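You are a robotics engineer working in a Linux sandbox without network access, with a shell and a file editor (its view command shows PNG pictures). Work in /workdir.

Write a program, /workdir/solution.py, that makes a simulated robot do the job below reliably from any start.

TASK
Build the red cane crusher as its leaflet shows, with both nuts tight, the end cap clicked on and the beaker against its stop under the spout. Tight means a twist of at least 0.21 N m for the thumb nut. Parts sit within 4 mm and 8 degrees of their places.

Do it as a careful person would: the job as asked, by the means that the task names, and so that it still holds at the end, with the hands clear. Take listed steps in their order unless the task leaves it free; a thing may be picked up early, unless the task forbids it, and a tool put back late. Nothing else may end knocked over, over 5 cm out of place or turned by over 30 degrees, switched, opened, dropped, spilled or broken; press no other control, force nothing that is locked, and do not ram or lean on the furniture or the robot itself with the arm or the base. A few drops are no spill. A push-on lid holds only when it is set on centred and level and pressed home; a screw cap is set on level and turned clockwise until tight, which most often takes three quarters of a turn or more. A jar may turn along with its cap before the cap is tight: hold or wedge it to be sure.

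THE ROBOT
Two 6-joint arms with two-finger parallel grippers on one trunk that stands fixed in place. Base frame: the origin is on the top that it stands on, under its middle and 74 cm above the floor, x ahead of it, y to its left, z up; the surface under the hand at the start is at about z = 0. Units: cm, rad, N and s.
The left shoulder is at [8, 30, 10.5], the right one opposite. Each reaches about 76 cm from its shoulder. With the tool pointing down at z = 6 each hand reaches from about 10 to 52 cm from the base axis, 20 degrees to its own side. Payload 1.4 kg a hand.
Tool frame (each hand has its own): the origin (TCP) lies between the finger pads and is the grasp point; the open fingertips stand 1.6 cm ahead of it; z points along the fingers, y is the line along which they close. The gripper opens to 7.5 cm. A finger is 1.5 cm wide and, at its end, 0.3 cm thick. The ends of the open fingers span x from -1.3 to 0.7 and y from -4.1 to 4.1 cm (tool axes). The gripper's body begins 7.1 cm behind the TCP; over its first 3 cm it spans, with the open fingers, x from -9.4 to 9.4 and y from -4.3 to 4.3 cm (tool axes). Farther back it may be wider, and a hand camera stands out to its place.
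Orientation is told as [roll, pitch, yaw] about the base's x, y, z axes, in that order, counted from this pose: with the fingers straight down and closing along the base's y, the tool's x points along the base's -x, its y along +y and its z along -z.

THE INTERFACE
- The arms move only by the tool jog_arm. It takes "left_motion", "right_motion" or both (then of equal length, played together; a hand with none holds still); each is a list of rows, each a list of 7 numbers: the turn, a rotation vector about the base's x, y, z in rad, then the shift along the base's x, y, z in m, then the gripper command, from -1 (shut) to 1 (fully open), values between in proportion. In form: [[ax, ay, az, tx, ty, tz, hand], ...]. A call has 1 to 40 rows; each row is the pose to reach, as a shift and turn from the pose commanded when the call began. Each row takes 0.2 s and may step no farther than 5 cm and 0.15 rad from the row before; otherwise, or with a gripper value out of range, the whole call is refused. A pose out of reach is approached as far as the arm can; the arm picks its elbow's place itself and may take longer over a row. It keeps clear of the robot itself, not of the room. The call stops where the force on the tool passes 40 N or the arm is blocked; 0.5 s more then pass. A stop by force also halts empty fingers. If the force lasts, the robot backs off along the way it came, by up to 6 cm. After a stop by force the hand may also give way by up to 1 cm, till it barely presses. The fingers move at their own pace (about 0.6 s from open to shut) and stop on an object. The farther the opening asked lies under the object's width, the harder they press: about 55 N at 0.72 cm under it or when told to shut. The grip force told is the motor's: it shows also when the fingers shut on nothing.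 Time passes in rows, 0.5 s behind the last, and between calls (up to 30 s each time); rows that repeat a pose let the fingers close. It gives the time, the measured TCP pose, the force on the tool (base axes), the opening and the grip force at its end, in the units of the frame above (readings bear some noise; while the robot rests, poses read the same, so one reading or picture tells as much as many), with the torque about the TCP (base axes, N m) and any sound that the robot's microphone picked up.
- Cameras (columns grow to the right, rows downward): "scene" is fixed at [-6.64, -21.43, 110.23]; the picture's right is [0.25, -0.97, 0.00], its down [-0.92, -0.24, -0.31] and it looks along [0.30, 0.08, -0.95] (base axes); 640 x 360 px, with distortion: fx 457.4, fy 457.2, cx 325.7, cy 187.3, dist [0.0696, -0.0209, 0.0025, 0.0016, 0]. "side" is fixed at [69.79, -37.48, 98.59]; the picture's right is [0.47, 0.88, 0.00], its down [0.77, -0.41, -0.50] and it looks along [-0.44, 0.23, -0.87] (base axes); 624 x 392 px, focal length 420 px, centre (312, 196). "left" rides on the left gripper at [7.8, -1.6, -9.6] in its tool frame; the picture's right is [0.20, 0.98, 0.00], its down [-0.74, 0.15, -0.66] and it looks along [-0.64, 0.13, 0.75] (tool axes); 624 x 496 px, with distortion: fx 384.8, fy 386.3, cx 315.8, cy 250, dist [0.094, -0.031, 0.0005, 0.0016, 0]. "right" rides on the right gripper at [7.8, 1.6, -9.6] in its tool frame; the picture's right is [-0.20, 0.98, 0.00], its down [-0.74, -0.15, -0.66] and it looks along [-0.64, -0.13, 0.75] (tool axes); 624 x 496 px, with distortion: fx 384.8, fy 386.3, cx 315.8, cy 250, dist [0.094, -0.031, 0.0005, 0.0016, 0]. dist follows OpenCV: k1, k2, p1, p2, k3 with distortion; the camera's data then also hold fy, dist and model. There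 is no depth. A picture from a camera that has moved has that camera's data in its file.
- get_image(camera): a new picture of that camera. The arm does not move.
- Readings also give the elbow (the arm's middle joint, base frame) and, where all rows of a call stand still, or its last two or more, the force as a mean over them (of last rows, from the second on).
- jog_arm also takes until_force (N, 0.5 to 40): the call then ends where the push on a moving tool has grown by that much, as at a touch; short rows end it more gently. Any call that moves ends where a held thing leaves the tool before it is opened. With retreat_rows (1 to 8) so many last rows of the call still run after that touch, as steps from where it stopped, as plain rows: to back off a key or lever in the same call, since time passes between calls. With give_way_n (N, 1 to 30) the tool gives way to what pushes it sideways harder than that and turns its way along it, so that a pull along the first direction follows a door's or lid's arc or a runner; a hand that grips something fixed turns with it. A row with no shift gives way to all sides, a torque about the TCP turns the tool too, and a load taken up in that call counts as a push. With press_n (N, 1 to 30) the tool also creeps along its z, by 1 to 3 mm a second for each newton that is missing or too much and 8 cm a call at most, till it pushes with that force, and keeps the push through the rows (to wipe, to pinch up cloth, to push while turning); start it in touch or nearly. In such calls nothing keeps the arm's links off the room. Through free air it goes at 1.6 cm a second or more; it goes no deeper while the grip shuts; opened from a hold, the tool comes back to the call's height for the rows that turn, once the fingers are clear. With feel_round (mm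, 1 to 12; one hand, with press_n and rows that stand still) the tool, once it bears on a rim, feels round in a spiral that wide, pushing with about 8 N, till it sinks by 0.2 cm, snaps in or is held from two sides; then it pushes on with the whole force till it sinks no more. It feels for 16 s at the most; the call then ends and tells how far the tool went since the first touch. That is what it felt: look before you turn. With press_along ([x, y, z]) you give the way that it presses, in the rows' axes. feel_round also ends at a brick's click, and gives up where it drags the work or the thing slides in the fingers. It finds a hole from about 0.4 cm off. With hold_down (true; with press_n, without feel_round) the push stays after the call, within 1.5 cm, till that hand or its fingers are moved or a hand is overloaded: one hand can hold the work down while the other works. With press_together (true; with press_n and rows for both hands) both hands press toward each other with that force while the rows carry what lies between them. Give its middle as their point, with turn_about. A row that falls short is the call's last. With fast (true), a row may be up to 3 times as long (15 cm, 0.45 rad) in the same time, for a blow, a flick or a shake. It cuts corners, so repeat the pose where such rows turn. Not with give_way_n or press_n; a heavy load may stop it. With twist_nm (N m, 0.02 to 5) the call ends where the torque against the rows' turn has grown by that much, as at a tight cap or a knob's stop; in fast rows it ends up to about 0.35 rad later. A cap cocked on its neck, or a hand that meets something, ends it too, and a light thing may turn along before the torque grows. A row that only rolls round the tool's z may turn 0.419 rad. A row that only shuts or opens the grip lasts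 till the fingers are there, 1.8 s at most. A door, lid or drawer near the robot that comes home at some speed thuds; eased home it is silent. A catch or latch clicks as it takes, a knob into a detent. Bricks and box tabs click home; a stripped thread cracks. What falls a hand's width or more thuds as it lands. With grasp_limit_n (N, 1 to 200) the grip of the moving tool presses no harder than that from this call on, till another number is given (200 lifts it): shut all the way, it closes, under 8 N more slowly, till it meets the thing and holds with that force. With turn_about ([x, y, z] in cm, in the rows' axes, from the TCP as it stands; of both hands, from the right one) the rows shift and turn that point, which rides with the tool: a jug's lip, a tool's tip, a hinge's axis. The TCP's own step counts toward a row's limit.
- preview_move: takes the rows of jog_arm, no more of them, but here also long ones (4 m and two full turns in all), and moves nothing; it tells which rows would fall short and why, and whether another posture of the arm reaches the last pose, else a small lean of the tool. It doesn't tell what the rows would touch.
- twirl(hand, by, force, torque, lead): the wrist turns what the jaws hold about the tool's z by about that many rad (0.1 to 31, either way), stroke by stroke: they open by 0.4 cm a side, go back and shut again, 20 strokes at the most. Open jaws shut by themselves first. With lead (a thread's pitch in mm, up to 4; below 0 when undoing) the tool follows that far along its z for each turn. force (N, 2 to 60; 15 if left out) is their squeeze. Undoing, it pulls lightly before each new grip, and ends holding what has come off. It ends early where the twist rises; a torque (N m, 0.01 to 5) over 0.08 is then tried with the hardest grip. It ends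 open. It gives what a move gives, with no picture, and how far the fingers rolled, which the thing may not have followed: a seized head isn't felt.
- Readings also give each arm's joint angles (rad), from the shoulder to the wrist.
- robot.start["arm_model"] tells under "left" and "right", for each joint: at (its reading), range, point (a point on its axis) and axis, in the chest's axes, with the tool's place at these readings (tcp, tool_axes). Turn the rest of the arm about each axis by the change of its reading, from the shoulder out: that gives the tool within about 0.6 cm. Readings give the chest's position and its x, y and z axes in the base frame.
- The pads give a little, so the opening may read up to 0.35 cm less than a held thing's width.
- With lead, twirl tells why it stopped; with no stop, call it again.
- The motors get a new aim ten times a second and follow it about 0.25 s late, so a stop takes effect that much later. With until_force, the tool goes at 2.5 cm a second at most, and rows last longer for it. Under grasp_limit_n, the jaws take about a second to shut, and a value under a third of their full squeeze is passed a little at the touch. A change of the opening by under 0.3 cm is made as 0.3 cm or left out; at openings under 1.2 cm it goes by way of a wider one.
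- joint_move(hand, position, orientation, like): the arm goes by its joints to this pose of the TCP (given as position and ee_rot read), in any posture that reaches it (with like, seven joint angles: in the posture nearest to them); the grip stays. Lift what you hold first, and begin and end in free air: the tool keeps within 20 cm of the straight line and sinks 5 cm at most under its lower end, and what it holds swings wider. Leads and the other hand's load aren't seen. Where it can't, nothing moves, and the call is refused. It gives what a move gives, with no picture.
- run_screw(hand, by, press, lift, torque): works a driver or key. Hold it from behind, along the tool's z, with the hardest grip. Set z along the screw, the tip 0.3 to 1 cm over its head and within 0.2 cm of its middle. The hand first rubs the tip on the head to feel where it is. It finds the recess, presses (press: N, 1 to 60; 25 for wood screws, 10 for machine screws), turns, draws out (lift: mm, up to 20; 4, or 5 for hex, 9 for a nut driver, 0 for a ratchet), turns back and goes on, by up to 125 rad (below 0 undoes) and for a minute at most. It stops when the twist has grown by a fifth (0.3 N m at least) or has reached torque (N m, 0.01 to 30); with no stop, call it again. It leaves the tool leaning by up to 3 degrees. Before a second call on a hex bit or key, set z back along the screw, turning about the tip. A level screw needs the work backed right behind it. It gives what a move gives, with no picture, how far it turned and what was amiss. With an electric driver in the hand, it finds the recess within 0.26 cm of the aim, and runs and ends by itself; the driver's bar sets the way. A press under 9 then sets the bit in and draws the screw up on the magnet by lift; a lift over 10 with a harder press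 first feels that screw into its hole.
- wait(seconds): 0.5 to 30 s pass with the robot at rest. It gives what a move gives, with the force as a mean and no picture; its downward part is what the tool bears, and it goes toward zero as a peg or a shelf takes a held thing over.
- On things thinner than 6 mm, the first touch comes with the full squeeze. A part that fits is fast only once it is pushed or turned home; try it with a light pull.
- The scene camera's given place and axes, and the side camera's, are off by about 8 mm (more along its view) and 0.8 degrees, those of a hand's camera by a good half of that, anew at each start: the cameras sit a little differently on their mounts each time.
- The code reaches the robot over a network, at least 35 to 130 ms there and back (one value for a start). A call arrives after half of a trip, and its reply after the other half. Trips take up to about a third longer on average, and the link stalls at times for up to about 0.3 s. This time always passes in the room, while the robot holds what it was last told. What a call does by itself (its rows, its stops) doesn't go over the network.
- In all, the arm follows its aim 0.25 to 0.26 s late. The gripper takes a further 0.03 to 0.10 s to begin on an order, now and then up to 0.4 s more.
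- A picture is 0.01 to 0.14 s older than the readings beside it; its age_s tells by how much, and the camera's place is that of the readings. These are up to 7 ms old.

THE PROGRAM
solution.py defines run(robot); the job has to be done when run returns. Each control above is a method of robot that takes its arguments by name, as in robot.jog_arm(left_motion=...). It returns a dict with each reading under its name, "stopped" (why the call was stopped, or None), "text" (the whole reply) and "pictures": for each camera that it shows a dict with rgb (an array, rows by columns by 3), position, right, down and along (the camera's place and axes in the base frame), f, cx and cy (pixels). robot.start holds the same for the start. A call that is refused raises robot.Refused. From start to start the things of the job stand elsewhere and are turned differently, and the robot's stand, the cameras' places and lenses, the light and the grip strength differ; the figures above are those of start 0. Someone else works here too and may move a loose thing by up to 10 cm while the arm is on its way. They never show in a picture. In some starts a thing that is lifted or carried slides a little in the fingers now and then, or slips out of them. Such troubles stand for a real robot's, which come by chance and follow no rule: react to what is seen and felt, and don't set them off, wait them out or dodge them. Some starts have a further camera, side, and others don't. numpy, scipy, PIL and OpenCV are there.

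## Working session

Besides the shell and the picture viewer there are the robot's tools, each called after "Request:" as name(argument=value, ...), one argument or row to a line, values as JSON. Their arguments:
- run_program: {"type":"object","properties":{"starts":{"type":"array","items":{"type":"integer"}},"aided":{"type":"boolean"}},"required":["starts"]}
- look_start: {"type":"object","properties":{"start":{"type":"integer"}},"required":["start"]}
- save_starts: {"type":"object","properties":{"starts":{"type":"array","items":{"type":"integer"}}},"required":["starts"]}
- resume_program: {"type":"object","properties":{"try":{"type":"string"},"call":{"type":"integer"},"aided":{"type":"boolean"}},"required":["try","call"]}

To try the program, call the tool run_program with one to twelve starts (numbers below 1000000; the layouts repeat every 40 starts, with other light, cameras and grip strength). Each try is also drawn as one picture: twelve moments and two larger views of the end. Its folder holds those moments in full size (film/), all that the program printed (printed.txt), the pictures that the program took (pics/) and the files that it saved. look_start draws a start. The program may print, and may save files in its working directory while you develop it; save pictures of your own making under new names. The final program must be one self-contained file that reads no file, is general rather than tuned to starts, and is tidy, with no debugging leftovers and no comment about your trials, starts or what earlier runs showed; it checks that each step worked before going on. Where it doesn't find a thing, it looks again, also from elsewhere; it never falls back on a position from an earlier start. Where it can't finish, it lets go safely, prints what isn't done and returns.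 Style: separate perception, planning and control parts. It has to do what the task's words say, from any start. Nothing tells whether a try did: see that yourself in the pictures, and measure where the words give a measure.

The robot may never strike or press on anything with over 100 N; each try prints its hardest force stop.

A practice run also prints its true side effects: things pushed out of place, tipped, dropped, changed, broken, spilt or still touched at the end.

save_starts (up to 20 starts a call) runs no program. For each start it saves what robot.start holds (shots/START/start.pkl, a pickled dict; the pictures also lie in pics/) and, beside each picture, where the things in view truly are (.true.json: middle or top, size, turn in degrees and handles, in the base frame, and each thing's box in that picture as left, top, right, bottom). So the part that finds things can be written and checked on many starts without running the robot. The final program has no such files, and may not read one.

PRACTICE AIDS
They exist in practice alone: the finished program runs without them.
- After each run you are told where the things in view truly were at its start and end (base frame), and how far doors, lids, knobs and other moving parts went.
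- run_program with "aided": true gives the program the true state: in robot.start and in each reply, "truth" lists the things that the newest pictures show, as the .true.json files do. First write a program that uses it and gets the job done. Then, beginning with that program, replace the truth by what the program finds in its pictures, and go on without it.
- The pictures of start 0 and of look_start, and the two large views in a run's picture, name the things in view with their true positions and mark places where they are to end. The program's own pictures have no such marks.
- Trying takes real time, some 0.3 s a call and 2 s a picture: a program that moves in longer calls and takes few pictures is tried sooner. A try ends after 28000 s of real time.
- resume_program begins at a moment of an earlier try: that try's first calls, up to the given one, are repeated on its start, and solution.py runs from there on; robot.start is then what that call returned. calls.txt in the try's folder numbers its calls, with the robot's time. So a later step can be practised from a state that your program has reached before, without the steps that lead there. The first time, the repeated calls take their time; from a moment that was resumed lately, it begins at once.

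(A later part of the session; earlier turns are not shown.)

```bash
cd /workdir && ls -la && wc -l src/*.py dev/*.py && cat mk.sh
```

```text
total 56
drwxr-xr-x 10 agent agent 4096 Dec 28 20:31 .
drwxr-xr-x 22 root  root  4096 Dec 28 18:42 ..
drwxr-xr-x  2 agent agent 4096 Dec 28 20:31 build
drwxr-xr-x  2 agent agent 4096 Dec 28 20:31 dev
-rwxr-xr-x  1 agent agent  459 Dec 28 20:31 mk.sh
-rw-r--r--  1 agent agent  994 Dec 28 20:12 mont.py
drwxr-xr-x  2 agent agent 4096 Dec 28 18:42 pics
drwxr-xr-x 13 agent agent 4096 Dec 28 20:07 runs
drwxr-xr-x 42 agent agent 4096 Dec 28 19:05 shots
-rw-r--r--  1 agent agent 2539 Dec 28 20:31 solution.py
drwxr-xr-x  2 agent agent 4096 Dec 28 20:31 src
drwxr-xr-x  3 agent agent 4096 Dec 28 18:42 start0
drwxr-xr-x  2 agent agent 4096 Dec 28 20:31 tmp
  191 src/a_geom.py
  154 src/b_arm.py
   60 src/c_shape.py
  233 src/d_sight.py
  134 src/e_calib.py
  175 src/h_path.py
   89 src/i_drive.py
   54 dev/cal.py
   19 dev/devrun.py
   63 dev/dims.py
   47 dev/dims2.py
   79 dev/ex0.py
   63 dev/kfit.py
   33 dev/kin.py
   43 dev/lib.py
   75 dev/sfm.py
 1512 total
#!/bin/bash
# mk.sh FILE : dev build; solution.py loads the concatenated sources as module M and runs FILE
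cd /workdir; mkdir -p build; B=/workdir/build/b$(date +%H%M%S).py; cat src/*.py > $B
(echo "import os;os.environ['OMP_NUM_THREADS']='1';os.environ['OPENBLAS_NUM_THREADS']='1'"; echo "BUILD='$B'"; cat dev/devrun.py; echo "M=load();globals().update({k:v for k,v in vars(M).items() if not k.startswith('__')});cv2.setNumThreads(1)"; cat $1) > solution.py
```

```bash
cd /workdir && cat src/a_geom.py src/b_arm.py src/c_shape.py
```

```text
"""Builds the cane crusher with two arms. Units: cm, rad, N, s; poses are 4 x 4 matrices in the base frame."""
import itertools
from dataclasses import dataclass, field

import cv2
import numpy as np
from scipy import ndimage, sparse
from scipy.linalg import block_diag
from scipy.sparse.csgraph import connected_components
from scipy.spatial import ConvexHull
from scipy.spatial.transform import Rotation

X, Y, Z = np.eye(3)
DEG = np.pi / 180
HANDS = ("left", "right")


class Trouble(Exception):
    """A step did not work."""


# ======================================================================================================================
# Geometry
# ======================================================================================================================

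def norm(v, keep=False):
    return np.linalg.norm(v, axis=-1, keepdims=keep)


def unit(v):
    v = np.asarray(v, float)
    return v / np.maximum(norm(v, True), 1e-12)


def dot(a, b):
    return np.sum(a * b, axis=-1)


def wrap(angle, period=2 * np.pi):
    return (angle + period / 2) % period - period / 2


def skew(v):
    m = np.zeros(v.shape + (3,))
    m[..., 0, 1], m[..., 0, 2], m[..., 1, 2] = -v[..., 2], v[..., 1], -v[..., 0]
    return m - np.swapaxes(m, -1, -2)


def rot(vector):
    """Rotation matrices of rotation vectors."""
    vector = np.asarray(vector, float)
    angle = norm(vector)[..., None, None]
    k = skew(unit(vector))
    return np.eye(3) + np.sin(angle) * k + (1 - np.cos(angle)) * (k @ k)


def rot_about(axis, angle):
    return rot(np.asarray(angle, float)[..., None] * axis)


def rotvec(matrix):
    return Rotation.from_matrix(matrix.reshape(-1, 3, 3)).as_rotvec().reshape(matrix.shape[:-1])


def rot_onto(a, b):
    """The least rotation that takes direction a to direction b."""
    axis = np.cross(a, b)
    return rot_about(unit(axis) if norm(axis) > 1e-9 else X, np.arctan2(norm(axis), a @ b))


def pose(position=(0, 0, 0), axes=np.eye(3)):
    position, axes = np.asarray(position, float), np.asarray(axes, float)
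    t = np.zeros(np.broadcast_shapes(position.shape[:-1], axes.shape[:-2]) + (4, 4))
    t[..., :3, :3], t[..., :3, 3], t[..., 3, 3] = axes, position, 1
    return t


def inverse(t):
    axes = np.swapaxes(t[..., :3, :3], -1, -2)
    return pose(-(axes @ t[..., :3, 3:])[..., 0], axes)


def carry(t, points):
    """Points taken through one pose or many."""
    points = np.asarray(points, float)
    if points.ndim == 1:
        return t[..., :3, :3] @ points + t[..., :3, 3]
    return points @ np.swapaxes(t[..., :3, :3], -1, -2) + t[..., None, :3, 3]


def shifted(t, by):
    return pose(t[..., :3, 3] + by, t[..., :3, :3])


def nudged(t, step):
    """A pose turned about its own origin by step[:3] and shifted by step[3:]."""
    return pose(t[..., :3, 3] + step[..., 3:], rot(step[..., :3]) @ t[..., :3, :3])


def step_between(a, b):
    return np.concatenate([rotvec(b[..., :3, :3] @ np.swapaxes(a[..., :3, :3], -1, -2)),
                           b[..., :3, 3] - a[..., :3, 3]], -1)


def turn_about(point, axes):
    return pose(point - axes @ point, axes)


def yaw_of(t):
    return np.arctan2(t[1, 0], t[0, 0])


def heading(angle):
    angle = np.asarray(angle, float)
    return np.stack([np.cos(angle), np.sin(angle), 0 * angle], -1)


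def lattice(*axes):
    return np.stack(np.meshgrid(*axes, indexing="ij"), -1).reshape(-1, len(axes))


@dataclass
class Solid:
    """A box, or a cylinder along its z, with round bores along z given as (x, y, radius). A smooth one has no
    creases that show."""
    at: np.ndarray
    half: np.ndarray
    round: bool
    bores: tuple = ()
    smooth: bool = False

    def moved(self, t):
        return Solid(t @ self.at, self.half, self.round, self.bores, self.smooth)

    def distance(self, points):
        """Signed distance of points, the bores left aside."""
        p = (points - self.at[:3, 3]) @ self.at[:3, :3]
        if self.round:
            d = np.stack([np.hypot(p[..., 0], p[..., 1]), np.abs(p[..., 2])], -1) - self.half[1:]
        else:
            d = np.abs(p) - self.half
        return norm(np.maximum(d, 0)) + np.minimum(d.max(-1), 0)

    def holds(self, points):
        p = (points - self.at[:3, 3]) @ self.at[:3, :3]
        inside = self.distance(points) < 0
        for x, y, radius in self.bores:
            inside &= np.hypot(p[..., 0] - x, p[..., 1] - y) > radius
        return inside

    def span(self, eye, rays):
        """Where the rays eye + t * ray enter and leave the solid; they miss it where enter >= leave."""
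        o, d = (eye - self.at[:3, 3]) @ self.at[:3, :3], rays @ self.at[:3, :3]
        d = np.where(np.abs(d) < 1e-9, 1e-9, d)
        a, b = (-self.half - o) / d, (self.half - o) / d
        enter, leave = np.minimum(a, b).max(-1), np.maximum(a, b).min(-1)
        if self.round:
            a, b = _circle_span(o[:2], d[:, :2], self.half[0])
            enter, leave = np.maximum(enter, a), np.minimum(leave, b)
        for x, y, radius in self.bores:
            a, b = _circle_span(o[:2] - (x, y), d[:, :2], radius)
            enter = np.where((a <= enter) & (enter < b), b, enter)
        return enter, leave


def _circle_span(origin, rays, radius):
    a = dot(rays, rays)
    middle = -(rays @ origin) / a
    half = np.sqrt(np.maximum(middle ** 2 - (origin @ origin - radius ** 2) / a, 0))
    return middle - half, middle + half


def tube(radius, z0, z1, bore=0.0, at=(0, 0), smooth=False):
    return Solid(pose((*at, (z0 + z1) / 2)), np.array([radius, radius, (z1 - z0) / 2]), True,
                 ((0, 0, bore),) if bore else (), smooth)


def block(xs, ys, zs, bores=(), smooth=False):
    ends = np.array([xs, ys, zs], float)
    return Solid(pose(ends.mean(1)), np.abs(ends[:, 1] - ends[:, 0]) / 2, False, tuple(bores), smooth)


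def rod(a, b, radius):
    a, b = np.array(a, float), np.array(b, float)
    return Solid(pose((a + b) / 2, rot_onto(Z, unit(b - a))), np.array([radius, radius, norm(b - a) / 2]), True)


def spin(angle):
    return pose(axes=rot_about(Z, angle))


# ======================================================================================================================
# The robot's build
# ======================================================================================================================

SIDE = {"left": 1, "right": -1}
OTHER = {"left": "right", "right": "left"}
JOINT_LOW = np.array([-2.2, -1.3, 0.5, -1.52, 0.3, -2.04])
JOINT_HIGH = np.array([2.0, 2.0, 3.0, 1.52, 2.84, 2.04])
LINK_STEPS = np.array([[2, 0, 0], [0, 0, 26.41], [-6, 0, 24.5], [0, 0, 7.4], [0, 0, 0], [4.4, 0, 16.63]])
LINK_MASSES = ((1, (0, 0, 13), 1.5), (2, (-3, 0, 12), 1.0), (3, (0, 0, 3.7), 0.45), (5, (0, 0, 6), 1.15))
TOOL_DOWN = np.diag([-1.0, 1.0, -1.0])
FULL_OPENING = 7.5
FINGER_TIP = 1.62
FINGER_EDGE = 0.8
# The finger, level by level along the tool's z: z, x of its slanted side, thickness.
FINGER = np.array([[-7.0, -9.3, 2.4], [-5.4, -9.3, 2.3], [-4.8, -7.5, 2.1], [-4.0, -5.8, 1.85], [-3.0, -4.5, 1.5],
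                   [-1.0, -2.6, 0.75], [0.0, -1.7, 0.55], [FINGER_TIP, -0.35, 0.22]])
TRUNK = [tube(5.3, -1, 8.5), rod((1, 0, 7), (-15, 0, 53), 2.2), tube(10, 52, 74, at=(-12, 0)),
         tube(4.2, -1, 8, at=(6, 30)), tube(4.2, -1, 8, at=(6, -30)),
         block((2.3, 9.7), (20, 40), (-1, 0.4)), block((2.3, 9.7), (-40, -20), (-1, 0.4))]


class Arm:
    """An arm's kinematics. Its values tell how it differs from its drawing: the offsets of its joints' readings, the
    joints' sag per N m, and the steps of the camera's mount and of the arm's foot."""
    EXPECTED = np.r_[np.zeros(6), np.array([0, 0.08, 0.1, 0.3, 1.0, 0.5]) * DEG, np.zeros(12)]
    SPREAD = np.r_[np.array([0.3, 1.2, 1.2, 3, 2, 2, 0.01, 0.06, 0.06, 0.2, 0.4, 0.3, 0.6, 0.6, 0.6]) * DEG,
                   [0.4] * 3, np.array([0.4, 1.0, 0.3]) * DEG, 1.5, 0.5, 0.5]

    def __init__(self, hand):
        self.hand, self.side, self.values = hand, SIDE[hand], self.EXPECTED.copy()
        self.axes = np.array([-self.side * Z, Y, Y, Y, -self.side * X, -self.side * Z])

    def foot(self):
        return nudged(pose((6.0, 30.0 * self.side, 10.5)), self.values[18:])

    def mount(self):
        """The camera's pose in the tool frame."""
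        along = unit([-0.643, 0.1332 * self.side, 0.7543])
        right = unit(np.cross(along, Z))
        return nudged(pose((7.83, -1.62 * self.side, -9.65), np.c_[right, np.cross(along, right), along]),
                      self.values[12:18])

    def frames(self, q):
        """The frames of the six links, each at its joint, and of the tool: shape (..., 7, 4, 4)."""
        turns = rot((np.asarray(q) - [0, 0, 0, 0, np.pi / 2, 0])[..., None] * self.axes)
        foot = self.foot()
        frames, axes, origin = [], foot[:3, :3], foot[:3, 3]
        for j in range(6):
            axes = axes @ turns[..., j, :, :]
            frames.append(pose(origin, axes))
            origin = origin + axes @ LINK_STEPS[j]
        return np.stack(frames + [pose(origin, axes)], -3)

    def tool(self, q):
        return self.frames(q)[..., 6, :, :]

    def jacobian(self, q, point):
        """Turn (rows 0 to 2) and shift (rows 3 to 5) of a point that rides on the tool, for each joint."""
        frames = self.frames(q)[..., :6, :, :]
        axes = (frames[..., :3, :3] @ self.axes[..., None])[..., 0]
        return np.swapaxes(np.concatenate([axes, np.cross(axes, point[..., None, :] - frames[..., :3, 3])], -1), -1, -2)

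    def torques(self, q, load=0.0):
        """The torque (N m) about each joint of the arm's weight and of a load (kg) in its fingers."""
        frames = self.frames(q)
        axes = (frames[..., :6, :3, :3] @ self.axes[..., None])[..., 0]
        torques = np.zeros(np.shape(q))
        for link, middle, mass in LINK_MASSES + ((6, (0, 0, 0), load),):
            arms = carry(frames[..., link, :, :], middle)[..., None, :] - frames[..., :6, :3, 3]
            torques += dot(np.cross(arms, -0.0981 * mass * Z), axes) * (np.arange(6) <= link)
        return torques

    def joints_for(self, t):
        """The joints that give tool poses, elbow up; NaN where out of reach."""
        t = inverse(self.foot()) @ t
        x, z = t[..., :3, 0], t[..., :3, 2]
        wrist = t[..., :3, 3] - LINK_STEPS[5, 0] * x - LINK_STEPS[5, 2] * z
        azimuth = np.arctan2(wrist[..., 1], wrist[..., 0])
        out, across = heading(azimuth), heading(azimuth + np.pi / 2)
        link = unit(z - dot(z, across)[..., None] * across)
        fourth = wrist - LINK_STEPS[3, 2] * link
        radius, height = dot(fourth, out) - LINK_STEPS[0, 0], fourth[..., 2]
        upper, fore = norm(LINK_STEPS[1:3])
        cosine = (radius ** 2 + height ** 2 - upper ** 2 - fore ** 2) / (2 * upper * fore)
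        bend = np.arccos(np.where(np.abs(cosine) < 1, cosine, np.nan))
        q2 = np.arctan2(radius, height) - np.arctan2(fore * np.sin(bend), upper + fore * np.cos(bend))
        q3 = bend + np.arctan2(-LINK_STEPS[2, 0], LINK_STEPS[2, 2])
        q4 = wrap(np.arctan2(dot(link, out), link[..., 2]) - q2 - q3)
        q5 = np.arccos(np.clip(-self.side * dot(z, across), -1, 1))
        unrolled = np.cross(across, link)
        q6 = -self.side * np.arctan2(dot(np.cross(unrolled, x), z), dot(unrolled, x))
        return np.stack([-self.side * azimuth, q2, q3, q4, q5, q6], -1)

    def true_joints(self, read, load=0.0):
        return read + self.values[:6] + self.values[6:12] * self.torques(read, load)

    def read_joints(self, true, load=0.0):
        guess = true - self.values[:6]
        return guess + true - self.true_joints(guess, load)

    def room(self, q):
        """How far true postures are from the joints' ends and from the stretched elbow and wrist."""
        read = q - self.values[:6]
        return np.nan_to_num(np.minimum(read - JOINT_LOW, JOINT_HIGH - read).min(-1), nan=-1.0)

    def camera(self, read):
        """The camera's pose for read joints, and its step for a change of each of the values."""
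        true, foot = self.true_joints(read), self.foot()
        tool = self.tool(true)
        camera = tool @ self.mount()
        rates, by_foot = self.jacobian(true, camera[:3, 3]), np.eye(6)
        by_foot[3:, :3] = -skew(camera[:3, 3] - foot[:3, 3])
        return camera, np.c_[rates, rates * self.torques(read), np.kron(np.eye(2), tool[:3, :3]), by_foot]

    def balls(self, q, riding):
        """Middles and radii of balls that fill the arm, with the balls that ride on the tool first."""
        frames = self.frames(q)
        groups = [(6, riding)] + [(link, LINK_BALLS[link]) for link in (3, 2, 1)]
        return (np.concatenate([carry(frames[..., link, :, :], balls[:, :3]) for link, balls in groups], -2),
                np.concatenate([balls[:, 3] for _, balls in groups]))


def _finger_balls():
    balls, z = [], FINGER_TIP - 0.11
    while z > -6.5:
        back, thickness = (np.interp(z, FINGER[:, 0], FINGER[:, k]) for k in (1, 2))
        radius, pitch = thickness / 2, max(0.4, thickness * 0.75)
        first, last = back + 1.2 * radius, FINGER_EDGE - radius
        balls += [(x, radius, z, radius) for x in np.linspace(first, last, int(np.ceil((last - first) / pitch)) + 1)]
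        z -= pitch
    return np.array(balls)


def _row_of_balls(a, b, radius, count):
    return np.c_[np.linspace(a, b, count), np.full(count, radius)]


FINGER_BALLS = _finger_balls()
PALM_BALLS = np.c_[lattice(np.linspace(-8.2, -0.4, 5), np.linspace(-3.2, 3.2, 4), [-7.2]), np.full(20, 1.4)]
LINK_BALLS = {1: np.r_[_row_of_balls((0, 0, 0), (0, 0, 22), 3.6, 6), [[0, 0, 26.4, 4.8]]],
              2: np.r_[[[-5.5, 0, 3, 4.6]], _row_of_balls((-6, 0, 8), (-6, 0, 20), 3.4, 4), [[-6, 0, 24.5, 4.6]]],
              3: np.array([[-5.5, 0, 7.0, 3.5], [-8.0, 0, 7.4, 3.5]])}


def hand_balls(hand, opening):
    """Balls (x, y, z, radius) that fill the fingers, the gripper's body and the camera, in the tool frame."""
    finger = FINGER_BALLS + [0, opening / 2, 0, 0]
    across = -SIDE[hand] * 1.8
    return np.r_[finger, finger * [1, -1, 1, 1], PALM_BALLS, _row_of_balls((-4.4, 0, -10), (-4.4, 0, -17), 3.3, 4),
                 [[-8, 0, -9.3, 1.7]], _row_of_balls((0, 0.2 * across, -12), (7, across, -11), 0.9, 6),
                 [[9.0, across, -10.7, 2.0]]]


# ======================================================================================================================
# The kit
# ======================================================================================================================

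class Shape:
    """A part as solids: `rough` ones to keep clear of, `fine` ones whose edges are matched with pictures."""

    def __init__(self, fine, rough=None, rings=(), lines=(), pitch=0.16):
        """Further edges may be given: `rings` as (x, y, z, radius, outward z), `lines` as (a, b, outward)."""
        self.fine, self.rough, self.pitch = fine, rough or fine, pitch
        rows = np.concatenate([edge for solid in fine if not solid.smooth for edge in self._edges_of(solid)])
        turn = np.linspace(0, 2 * np.pi, 8, endpoint=False)[:, None] + np.pi / 8
        around = np.cos(turn) * rows[:, None, 6:9] + np.sin(turn) * np.cross(rows[:, 3:6], rows[:, 6:9])[:, None]
        free = ~np.any([solid.holds(rows[:, None, :3] + 0.04 * around) for solid in fine], 0)
        rows[:, 6:9] = unit((around * free[..., None]).sum(1))
        rows = [rows[np.isin(free.sum(1), (1, 2, 3, 5, 6, 7))]]
        for x, y, z, radius, outward in rings:
            rows.append(self._ring((x, y), radius, z))
            rows[-1][:, 6:9] = outward * Z
        self.creases = np.concatenate(rows + [self._line(*np.array(line, float)) for line in lines])
        points = self.creases[:, :3]
        self.middle = (points.min(0) + points.max(0)) / 2
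        self.size = norm(points - self.middle).max()

    def _ring(self, middle, radius, z):
        count = max(14, int(2 * np.pi * radius / self.pitch))
        out = heading(np.arange(count) * 2 * np.pi / count)
        return np.c_[(*middle, z) + radius * out, np.cross(Z, out), out, np.full(count, 2 * np.pi * radius / count)]

    def _line(self, a, b, out):
        count = int(norm(b - a) / self.pitch + 0.013) + 1
        share = (np.arange(count)[:, None] + 0.5) / count
        return np.c_[a + (b - a) * share, np.tile([*unit(b - a), *out, norm(b - a) / count], (count, 1))]

    @staticmethod
    def _placed(rows, t):
        return np.c_[carry(t, rows[:, :3]), rows[:, 3:6] @ t[:3, :3].T, rows[:, 6:9] @ t[:3, :3].T, rows[:, 9]]

    def _edges_of(self, solid):
        circles = list(solid.bores) + [(0, 0, solid.half[0])] * solid.round
        edges = [self._ring((x, y), r, end * solid.half[2]) for x, y, r in circles for end in (-1, 1)]
        if not solid.round:
            for axis, a, b in itertools.product(range(3), (-1, 1), (-1, 1)):
                ends = [np.roll([end, a, b], axis) * solid.half for end in (-1, 1)]
                edges.append(self._line(*ends, np.roll(Y, axis)))
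        return [self._placed(rows, solid.at) for rows in edges]

    def edges(self, eye):
        """Rows (point, tangent, outward direction, length) of the creases and of the outlines seen from `eye`."""
        rows = [self.creases]
        for solid in self.fine:
            if solid.round:
                x, y, _ = carry(inverse(solid.at), eye)
                swing = np.arccos(min(1.0, solid.half[0] / np.hypot(x, y)))
                for out in heading(np.arctan2(y, x) + np.array([-swing, swing])):
                    ends = [out * solid.half[0] + end * solid.half[2] * Z for end in (-1, 1)]
                    rows.append(self._placed(self._line(*ends, out), solid.at))
        return np.concatenate(rows)
```

```bash
cd /workdir && cat src/d_sight.py src/e_calib.py
```

```text
# ======================================================================================================================
# Perception: matching shapes with pictures
# ======================================================================================================================

def doubt(turn, shift):
    """A covariance of a pose from the spreads of its turn and of its shift."""
    return np.diag(np.r_[np.ones(3) * turn, np.ones(3) * shift] ** 2)


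@dataclass(eq=False)
class Frame:
    """An uncertain pose, told in its parent's frame."""
    at: np.ndarray
    cov: np.ndarray
    parent: "Frame" = None

    def world(self):
        return self.parent.world() @ self.at if self.parent else self.at

    def chain(self):
        return [self] + (self.parent.chain() if self.parent else [])


def sample(image, pixels):
    flat = pixels.reshape(len(pixels), -1, 2).astype(np.float32)
    values = cv2.remap(image, flat, None, cv2.INTER_LINEAR, borderMode=cv2.BORDER_REPLICATE)
    return values.reshape(pixels.shape[:-1] + image.shape[2:])


class Picture:
    """A picture with its lens, its camera's frame and the balls of the robot that may hide things in it."""

    def __init__(self, shot, hand, read, frame, robot_balls):
        self.rgb, self.hand, self.read, self.frame, self.robot_balls = shot["rgb"], hand, read, frame, robot_balls
        self.focal = np.array([shot["f"], shot.get("fy", shot["f"])])
        self.centre = np.array([shot["cx"], shot["cy"]])
        self.dist = np.array(shot.get("dist", np.zeros(5)), float)
        self.size = np.array(self.rgb.shape[1::-1])
        self._tones = self._ridges = None

    def eye(self):
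        return self.frame.world()[:3, 3]

    def project(self, points):
        """Pixels and depths of points."""
        local = carry(inverse(self.frame.world()), np.reshape(points, (-1, 3))).reshape(np.shape(points))
        x, y = np.moveaxis(np.clip(local[..., :2] / np.maximum(local[..., 2:], 0.5), -1.4, 1.4), -1, 0)
        k1, k2, p1, p2, k3 = self.dist
        r2 = x * x + y * y
        gain = 1 + r2 * (k1 + r2 * (k2 + r2 * k3))
        bent = np.stack([x * gain + 2 * p1 * x * y + p2 * (r2 + 2 * x * x),
                         y * gain + 2 * p2 * x * y + p1 * (r2 + 2 * y * y)], -1)
        return bent * self.focal + self.centre, local[..., 2]

    def slopes(self, pixels):
        """x / z and y / z in the camera's frame for pixels."""
        lens = np.array([[self.focal[0], 0, self.centre[0]], [0, self.focal[1], self.centre[1]], [0, 0, 1]])
        return cv2.undistortPoints(np.array(pixels, float).reshape(-1, 1, 2), lens, self.dist)[:, 0]

    def on_level(self, pixels, z):
        """Where the rays of pixels meet the level z."""
        rays = np.c_[self.slopes(pixels), np.ones(len(pixels))] @ self.frame.world()[:3, :3].T
        return self.eye() + rays * ((z - self.eye()[2]) / np.minimum(rays[:, 2:], -1e-3))

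    def shows(self, points, border=4, pad=0.18):
        """Which points lie in the picture and not behind the robot."""
        pixels, depth = self.project(points)
        seen = (depth > 3) & np.all((pixels > border) & (pixels < self.size - 1 - border), -1)
        middles, radii = self.robot_balls
        balls, rays = middles - self.eye(), points[seen] - self.eye()
        along = unit(rays) @ balls.T
        behind = ((dot(balls, balls) - along ** 2 < (radii + pad) ** 2) & (along > 0) & (along < norm(rays, True))
                  & (norm(balls) > radii + 2.5))
        seen[seen] = ~behind.any(1)
        return seen

    def clear_of_robot(self, pad=5):
        """A mask of the pixels that do not show the robot."""
        mask = np.full(self.rgb.shape[:2], 255, np.uint8)
        middles, radii = self.robot_balls
        pixels, depths = self.project(middles)
        ranges = norm(middles - self.eye())
        for k in np.flatnonzero((depths > 0.55 * ranges) & (ranges > radii + 2.5)):
            size = self.focal[0] * radii[k] / depths[k] * (1 + ranges[k] / depths[k]) / 2
            cv2.circle(mask, pixels[k].astype(int), int(size + pad), 0, -1)
        return mask

    def tones(self):
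        """Log brightness and two log colour ratios, smoothed."""
        if self._tones is None:
            mix = np.array([[0.3, 0.5, 0.2], [1.3, -1.3, 0.0], [0.45, 0.45, -0.9]], np.float32)
            tones = np.log(self.rgb.astype(np.float32) + 22) @ mix.T
            self._tones = cv2.GaussianBlur(tones, (0, 0), 0.8)
        return self._tones

    def ridges(self):
        """Each pixel's edge as a vector at twice its angle, of a length that levels off at one."""
        if self._ridges is None:
            gx, gy = (cv2.Scharr(self.tones(), cv2.CV_32F, d, 1 - d, scale=1 / 32) for d in (1, 0))
            xx, yy, xy = (cv2.GaussianBlur(dot(a, b), (0, 0), 0.7) for a, b in ((gx, gx), (gy, gy), (gx, gy)))
            floor = max(0.022 ** 2, 3 * np.percentile((xx + yy)[::4, ::4], 30))
            around = cv2.GaussianBlur(xx + yy, (0, 0), 2.5)
            self._ridges = np.dstack([xx - yy, 2 * xy]) / (floor + 0.6 * (xx + yy) + 0.6 * around)[..., None]
        return self._ridges

    def forget(self):
        self._tones = self._ridges = None


def unhidden(points, eye, solids):
    """Which points no solid hides from the eye."""
    seen = np.ones(len(points), bool)
    if len(points):
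        middle = points.mean(0)
        reach, sight = norm(points - middle).max(), middle - eye
        for solid in solids:
            offset = solid.at[:3, 3] - eye
            if norm(offset - sight * np.clip(offset @ sight / (sight @ sight), 0, 1)) < reach + norm(solid.half):
                enter, leave = solid.span(eye, points - eye)
                seen &= ~((enter < leave - 1e-6) & (enter < 1) & (leave > 0))
    return seen


class Outline:
    """The edges of a shape that a picture should show."""

    def __init__(self, picture, shape, frame, screens=()):
        self.picture, self.frame = picture, frame
        at = frame.world()
        eye = carry(inverse(at), picture.eye())
        rows = shape.edges(eye)
        stride = max(1, int(2.5 * norm(eye - shape.middle) / picture.focal[0] / shape.pitch))
        rows = rows[::stride]
        rows = rows[unhidden(rows[:, :3] + 0.025 * rows[:, 6:9], eye, shape.fine)]
        whole = len(rows)
        points = carry(at, rows[:, :3] + 0.025 * rows[:, 6:9])
        seen = picture.shows(points)
        seen[seen] = unhidden(points[seen], picture.eye(), screens)
        self.rows, self.share = rows[seen], seen.sum() / max(whole, 1)
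        self.stride = stride

    def lay(self):
        """Points, pixels, normals in the picture and weights of the edge samples, as the frames stand now."""
        at = self.frame.world()
        points = carry(at, self.rows[:, :3])
        pixels, _ = self.picture.project(points)
        along = (self.picture.project(points + 0.01 * self.rows[:, 3:6] @ at[:3, :3].T)[0] - pixels) / 0.01
        weights = np.minimum(1.0, norm(along) * self.rows[:, 9] * self.stride / 4)
        return points, pixels, unit(along)[:, ::-1] * [1, -1], weights

    def scores(self, reach=0, step=1.0):
        """The summed edge response for each shift in the picture, on a square of `reach` steps, and the weight."""
        _, pixels, normals, weights = self.lay()
        if not len(pixels):
            return np.zeros((2 * reach + 1,) * 2, np.float32), 0.0
        steps = np.arange(-reach, reach + 1) * step
        found = sample(self.picture.ridges(), pixels[:, None] + lattice(steps, steps)[:, ::-1])
        twice = np.c_[normals[:, 0] ** 2 - normals[:, 1] ** 2, 2 * normals.prod(1)] * weights[:, None]
        return np.einsum("nsk,nk->s", found, twice.astype(np.float32)).reshape(len(steps), -1), weights.sum()

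    def misses(self, reach):
        """Points, normals and weights of the samples, with how many pixels off the nearest good edge lies."""
        points, pixels, normals, weights = self.lay()
        steps = np.arange(-reach - 1.0, reach + 1.25, 0.5)
        line = pixels[:, None] + steps[:, None] * normals[:, None]
        aside = 1.2 * normals[:, None, ::-1] * [1, -1]
        tones = sum(sample(self.picture.tones(), line + k * aside) for k in (-1, 0, 1)) / 3
        slope, steps = norm(tones[:, 2:] - tones[:, :-2]), steps[1:-1]
        peak = (slope[:, 1:-1] >= slope[:, :-2]) & (slope[:, 1:-1] > slope[:, 2:])
        merit = peak * np.sqrt(slope[:, 1:-1]) * np.exp(-0.8 * (steps[1:-1] / reach) ** 2)
        row, k = np.arange(len(points)), merit.argmax(1) + 1
        before, top, after = (slope[row, k + d] for d in (-1, 0, 1))
        miss = steps[k] + 0.25 * (after - before) / np.maximum(2 * top - before - after, 1e-6)
        return points, normals, weights * peak.any(1) * top ** 2 / (top ** 2 + 0.025 ** 2), np.clip(miss, -9, 9)

    def pulls(self, points, normals):
        """For each frame on which the samples depend, how its step moves them along their normals (pixels)."""
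        camera = self.picture.frame.world()
        local = carry(inverse(camera), points)
        rate = np.c_[normals, -dot(normals, local[:, :2]) / local[:, 2]] * self.picture.focal[0] / local[:, 2:]
        rate = rate @ camera[:3, :3].T
        mine, cameras = self.frame.chain(), self.picture.frame.chain()
        for frame in mine + cameras:
            sign = (frame in mine) - (frame in cameras)
            if sign:
                axes = frame.parent.world()[:3, :3] if frame.parent else np.eye(3)
                yield frame, sign * np.c_[np.cross(points - frame.world()[:3, 3], rate) @ axes, rate @ axes]


def agreement(outlines):
    """How well outlines lie on edges, from about 0 to 1, and how much edge there is to tell by."""
    total, weight = np.sum([(0.0, 0.0)] + [(s[0, 0], w) for s, w in (o.scores() for o in outlines)], 0)
    return total / (weight + 2), weight


def edge_terms(outlines, frames, reach):
    """For all edge samples: how each step of the frames moves them, their weights and their misses."""
    terms = []
    for outline in outlines:
        points, normals, weights, misses = outline.misses(reach)
        rates = np.zeros((len(points), len(frames), 6))
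        for frame, pull in outline.pulls(points, normals):
            if frame in frames:
                rates[:, frames.index(frame)] = pull
        terms.append((rates.reshape(len(points), -1), weights / (1 + weights.sum() / 150), misses))
    return (np.concatenate(column) for column in zip(*terms))


def settle(outlines, priors=None, reaches=(3, 2.5, 2, 1.6, 1.6), keep=True):
    """Moves the frames so that the outlines lie on edges. With `keep`, what was learnt goes into their covariances."""
    outlines = [o for o in outlines if len(o.rows) > 3]
    frames = list(dict.fromkeys(f for o in outlines for f in o.frame.chain() + o.picture.frame.chain()))
    frames = [f for f in frames if f.cov is not None]
    if not frames:
        return
    priors = {f: (priors or {}).get(f, f.at) for f in frames}
    stiffness = block_diag(*[np.linalg.inv(f.cov) for f in frames])
    for reach in reaches:
        rates, weights, misses = edge_terms(outlines, frames, reach)
        back = stiffness @ np.concatenate([step_between(f.at, priors[f]) for f in frames])
        step = np.zeros(len(back))
        for width in (0.6, 0.4, 0.3):
            trusted = rates.T * (weights / (1 + ((misses - rates @ step) / (width * reach)) ** 2) ** 1.5)
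            knowledge = stiffness + trusted @ rates
            step = np.linalg.solve(knowledge, back + trusted @ misses)
        for frame, move in zip(frames, step.reshape(-1, 6)):
            frame.at = nudged(frame.at, move)
    if keep:
        cov = np.linalg.inv(knowledge).reshape(len(frames), 6, len(frames), 6)
        for k, frame in enumerate(frames):
            frame.cov = cov[k, :, k]


# ======================================================================================================================
# Perception: calibrating the arms by the pictures of their cameras
# ======================================================================================================================

def find_features(picture):
    """Slopes and descriptors of the picture's keypoints that do not lie on the robot."""
    grey = cv2.cvtColor(picture.rgb, cv2.COLOR_RGB2GRAY)
    keys, marks = cv2.SIFT_create(1300, contrastThreshold=0.015).detectAndCompute(grey, picture.clear_of_robot())
    if len(keys) < 10:
        return np.zeros((0, 2)), np.zeros((0, 128), np.float32)
    return picture.slopes(np.array([key.pt for key in keys]) - 0.25), np.sqrt(marks / marks.sum(1, keepdims=True))


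def find_tracks(pictures):
    """Sightings of points that three pictures or more share: picture numbers, point numbers and slopes."""
    features = [find_features(picture) for picture in pictures]
    first = np.cumsum([0] + [len(slopes) for slopes, _ in features])
    sights = [picture.frame.world()[:3, 2] for picture in pictures]
    links = [np.zeros((0, 2), int)]
    for a, b in itertools.combinations(range(len(pictures)), 2):
        if sights[a] @ sights[b] < 0.5 or min(len(features[a][0]), len(features[b][0])) < 15:
            continue
        apart = 2 - 2 * features[a][1] @ features[b][1].T
        mine, theirs = np.arange(len(apart)), apart.argmin(1)
        least, mutual = apart[mine, theirs], apart.argmin(0)[theirs] == mine
        apart[mine, theirs] = 4
        pairs = np.c_[mine, theirs][mutual & (least < 0.6 * apart.min(1))]
        if len(pairs) >= 15:
            _, kept = cv2.findEssentialMat(features[a][0][pairs[:, 0]], features[b][0][pairs[:, 1]], np.eye(3),
                                           cv2.USAC_MAGSAC, 0.999, 0.002)
            if kept is not None and kept.sum() >= 15:
                links.append(pairs[kept[:, 0] > 0] + first[[a, b]])
    links = np.concatenate(links)
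    _, track = connected_components(sparse.coo_matrix((np.ones(len(links)), links.T), (first[-1],) * 2), False)
    view = np.repeat(np.arange(len(pictures)), np.diff(first))
    views_of = np.bincount(np.unique(np.c_[track, view], axis=0)[:, 0])
    kept = ((np.bincount(track) == views_of) & (views_of >= 3))[track]
    return view[kept], np.unique(track[kept], return_inverse=True)[1], np.concatenate([f[0] for f in features])[kept]


def summed(index, values, count):
    """The sums of the values that share an index."""
    pick = sparse.csr_matrix((np.ones(len(index)), (index, np.arange(len(index)))), (count, len(index)))
    return (pick @ values.reshape(len(index), -1)).reshape((count,) + values.shape[1:])


class Calibration:
    """Fits the arms' values, each picture's small stray from them and the points seen, all to the pictures."""
    STRAY = np.r_[[0.12 * DEG] * 3, [0.05] * 3]

    def __init__(self, arms, pictures):
        self.arms, self.pictures = arms, pictures
        self.view, self.point, self.slopes = find_tracks(pictures)
        if len(self.view) < 500:
            raise Trouble("too few features to calibrate the arms by")
        self.count = self.point.max() + 1
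        self.strays = np.zeros((len(pictures), 6))
        self._place_cameras()
        for k in range(26):
            if k in (0, 4, 8, 14):
                self._triangulate()
            self._improve(max(0.5, 25 * 0.8 ** k))

    def anchor(self, marks):
        """Ties the fit to shapes that stand level at known heights. `marks` holds (shape, frame, prior pose)."""
        for reach in (2.5, 2, 2, 1.6, 1.6):
            outlines = [Outline(picture, shape, frame) for picture in self.pictures for shape, frame, _ in marks]
            self._improve(0.5, [o for o in outlines if o.share > 0.25], {m[1]: m[2] for m in marks}, reach)

    def _place_cameras(self):
        modelled = [self.arms[picture.hand].camera(picture.read) for picture in self.pictures]
        self.cameras = nudged(np.array([camera for camera, _ in modelled]), self.strays)
        self.chain = np.c_[np.concatenate([np.kron(np.eye(2)[HANDS.index(picture.hand)], rates)
                                           for picture, (_, rates) in zip(self.pictures, modelled)]),
                           np.eye(self.strays.size)]
        for picture, camera in zip(self.pictures, self.cameras):
            picture.frame.at = camera

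    def _triangulate(self):
        cameras = self.cameras[self.view]
        rays = unit((cameras[:, :3, :3] @ np.c_[self.slopes, np.ones(len(self.view))][..., None])[..., 0])
        across = np.eye(3) - 0.997 * rays[:, :, None] * rays[:, None]
        aims = across @ (cameras[:, :3, 3] + 60 * rays)[..., None]
        self.points = np.linalg.solve(*(summed(self.point, a, self.count) for a in (across, aims)))[..., 0]

    def _from_points(self, width):
        """The normal equations of the cameras' steps, and how the points follow such steps."""
        views, axes = len(self.cameras), self.cameras[self.view, :3, :3]
        offsets = self.points[self.point] - self.cameras[self.view, :3, 3]
        local = (offsets[:, None] @ axes)[:, 0]
        depth = np.maximum(local[:, 2:], 3)
        miss = self.slopes - local[:, :2] / depth
        spread = 1 + dot(miss, miss) / (2 * width) ** 2
        weight = ((local[:, 2] > 3) / width ** 2 / spread ** 2)[:, None, None]
        by_point = np.concatenate([np.broadcast_to(np.eye(2), (len(miss), 2, 2)), (miss - self.slopes)[..., None]], 2)
        by_point = by_point / depth[..., None] @ np.swapaxes(axes, 1, 2)
        by_camera = np.concatenate([by_point @ skew(offsets), -by_point], 2)
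        point_t, camera_t = (weight * np.swapaxes(a, 1, 2) for a in (by_point, by_camera))
        firm = summed(self.point, point_t @ by_point, self.count)
        self.sure = (np.linalg.eigvalsh(firm)[:, 0] > 0.3 ** -2) & (np.bincount(self.point, spread < 2) >= 3)
        self.support = np.bincount(self.view, spread < 2, views)
        firm += np.eye(3) * (30 / (norm(self.points - (25, 0, 25)) + 20) ** 2)[:, None, None]
        pull = summed(self.point, point_t @ miss[..., None], self.count).ravel()
        loose = sparse.bsr_matrix((np.linalg.inv(firm), np.arange(self.count), np.arange(self.count + 1))).tocsr()
        ties = sparse.bsr_matrix((camera_t @ by_point, self.point, np.searchsorted(self.view, np.arange(views + 1))),
                                 (6 * views, 3 * self.count)).tocsr()
        matrix = (sparse.block_diag(summed(self.view, camera_t @ by_camera, views)) - ties @ loose @ ties.T).toarray()
        vector = summed(self.view, camera_t @ miss[..., None], views).ravel() - ties @ (loose @ pull)
        return matrix, vector, lambda step: (loose @ (pull - ties.T @ step)).reshape(-1, 3)

    def _improve(self, width, outlines=(), priors=None, reach=2.0):
        matrix, vector, follow = self._from_points(width / self.pictures[0].focal[0])
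        marks, arms = list(priors or ()), [self.arms[hand] for hand in HANDS]
        matrix, vector = np.pad(matrix, (0, 6 * len(marks))), np.pad(vector, (0, 6 * len(marks)))
        if outlines:
            rates, weights, misses = edge_terms(outlines, [p.frame for p in self.pictures] + marks, reach)
            trusted = rates.T * (3 * weights / (1 + (misses / (0.5 * reach)) ** 2) ** 1.5)
            matrix, vector = matrix + trusted @ rates, vector + trusted @ misses
        chain = block_diag(self.chain, np.eye(6 * len(marks)))
        spreads = np.r_[Arm.SPREAD, Arm.SPREAD, np.hypot(self.STRAY, 0.5 * self.strays).ravel()]
        stiffness = block_diag(np.diag(spreads ** -2.0), *[np.linalg.inv(mark.cov) for mark in marks])
        back = np.concatenate([m.EXPECTED - m.values for m in arms] + [-self.strays.ravel()]
                              + [step_between(mark.at, priors[mark]) for mark in marks])
        step = np.linalg.solve(chain.T @ matrix @ chain + stiffness, chain.T @ vector + stiffness @ back)
        size, ends = len(Arm.EXPECTED), self.chain.shape[1]
        for k, arm in enumerate(arms):
            arm.values += step[k * size:(k + 1) * size]
        for mark, move in zip(marks, step[ends:].reshape(-1, 6)):
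            mark.at = nudged(mark.at, move)
        self.strays += step[2 * size:ends].reshape(-1, 6)
        self.points += follow(self.chain @ step[:ends])
        self._place_cameras()
```

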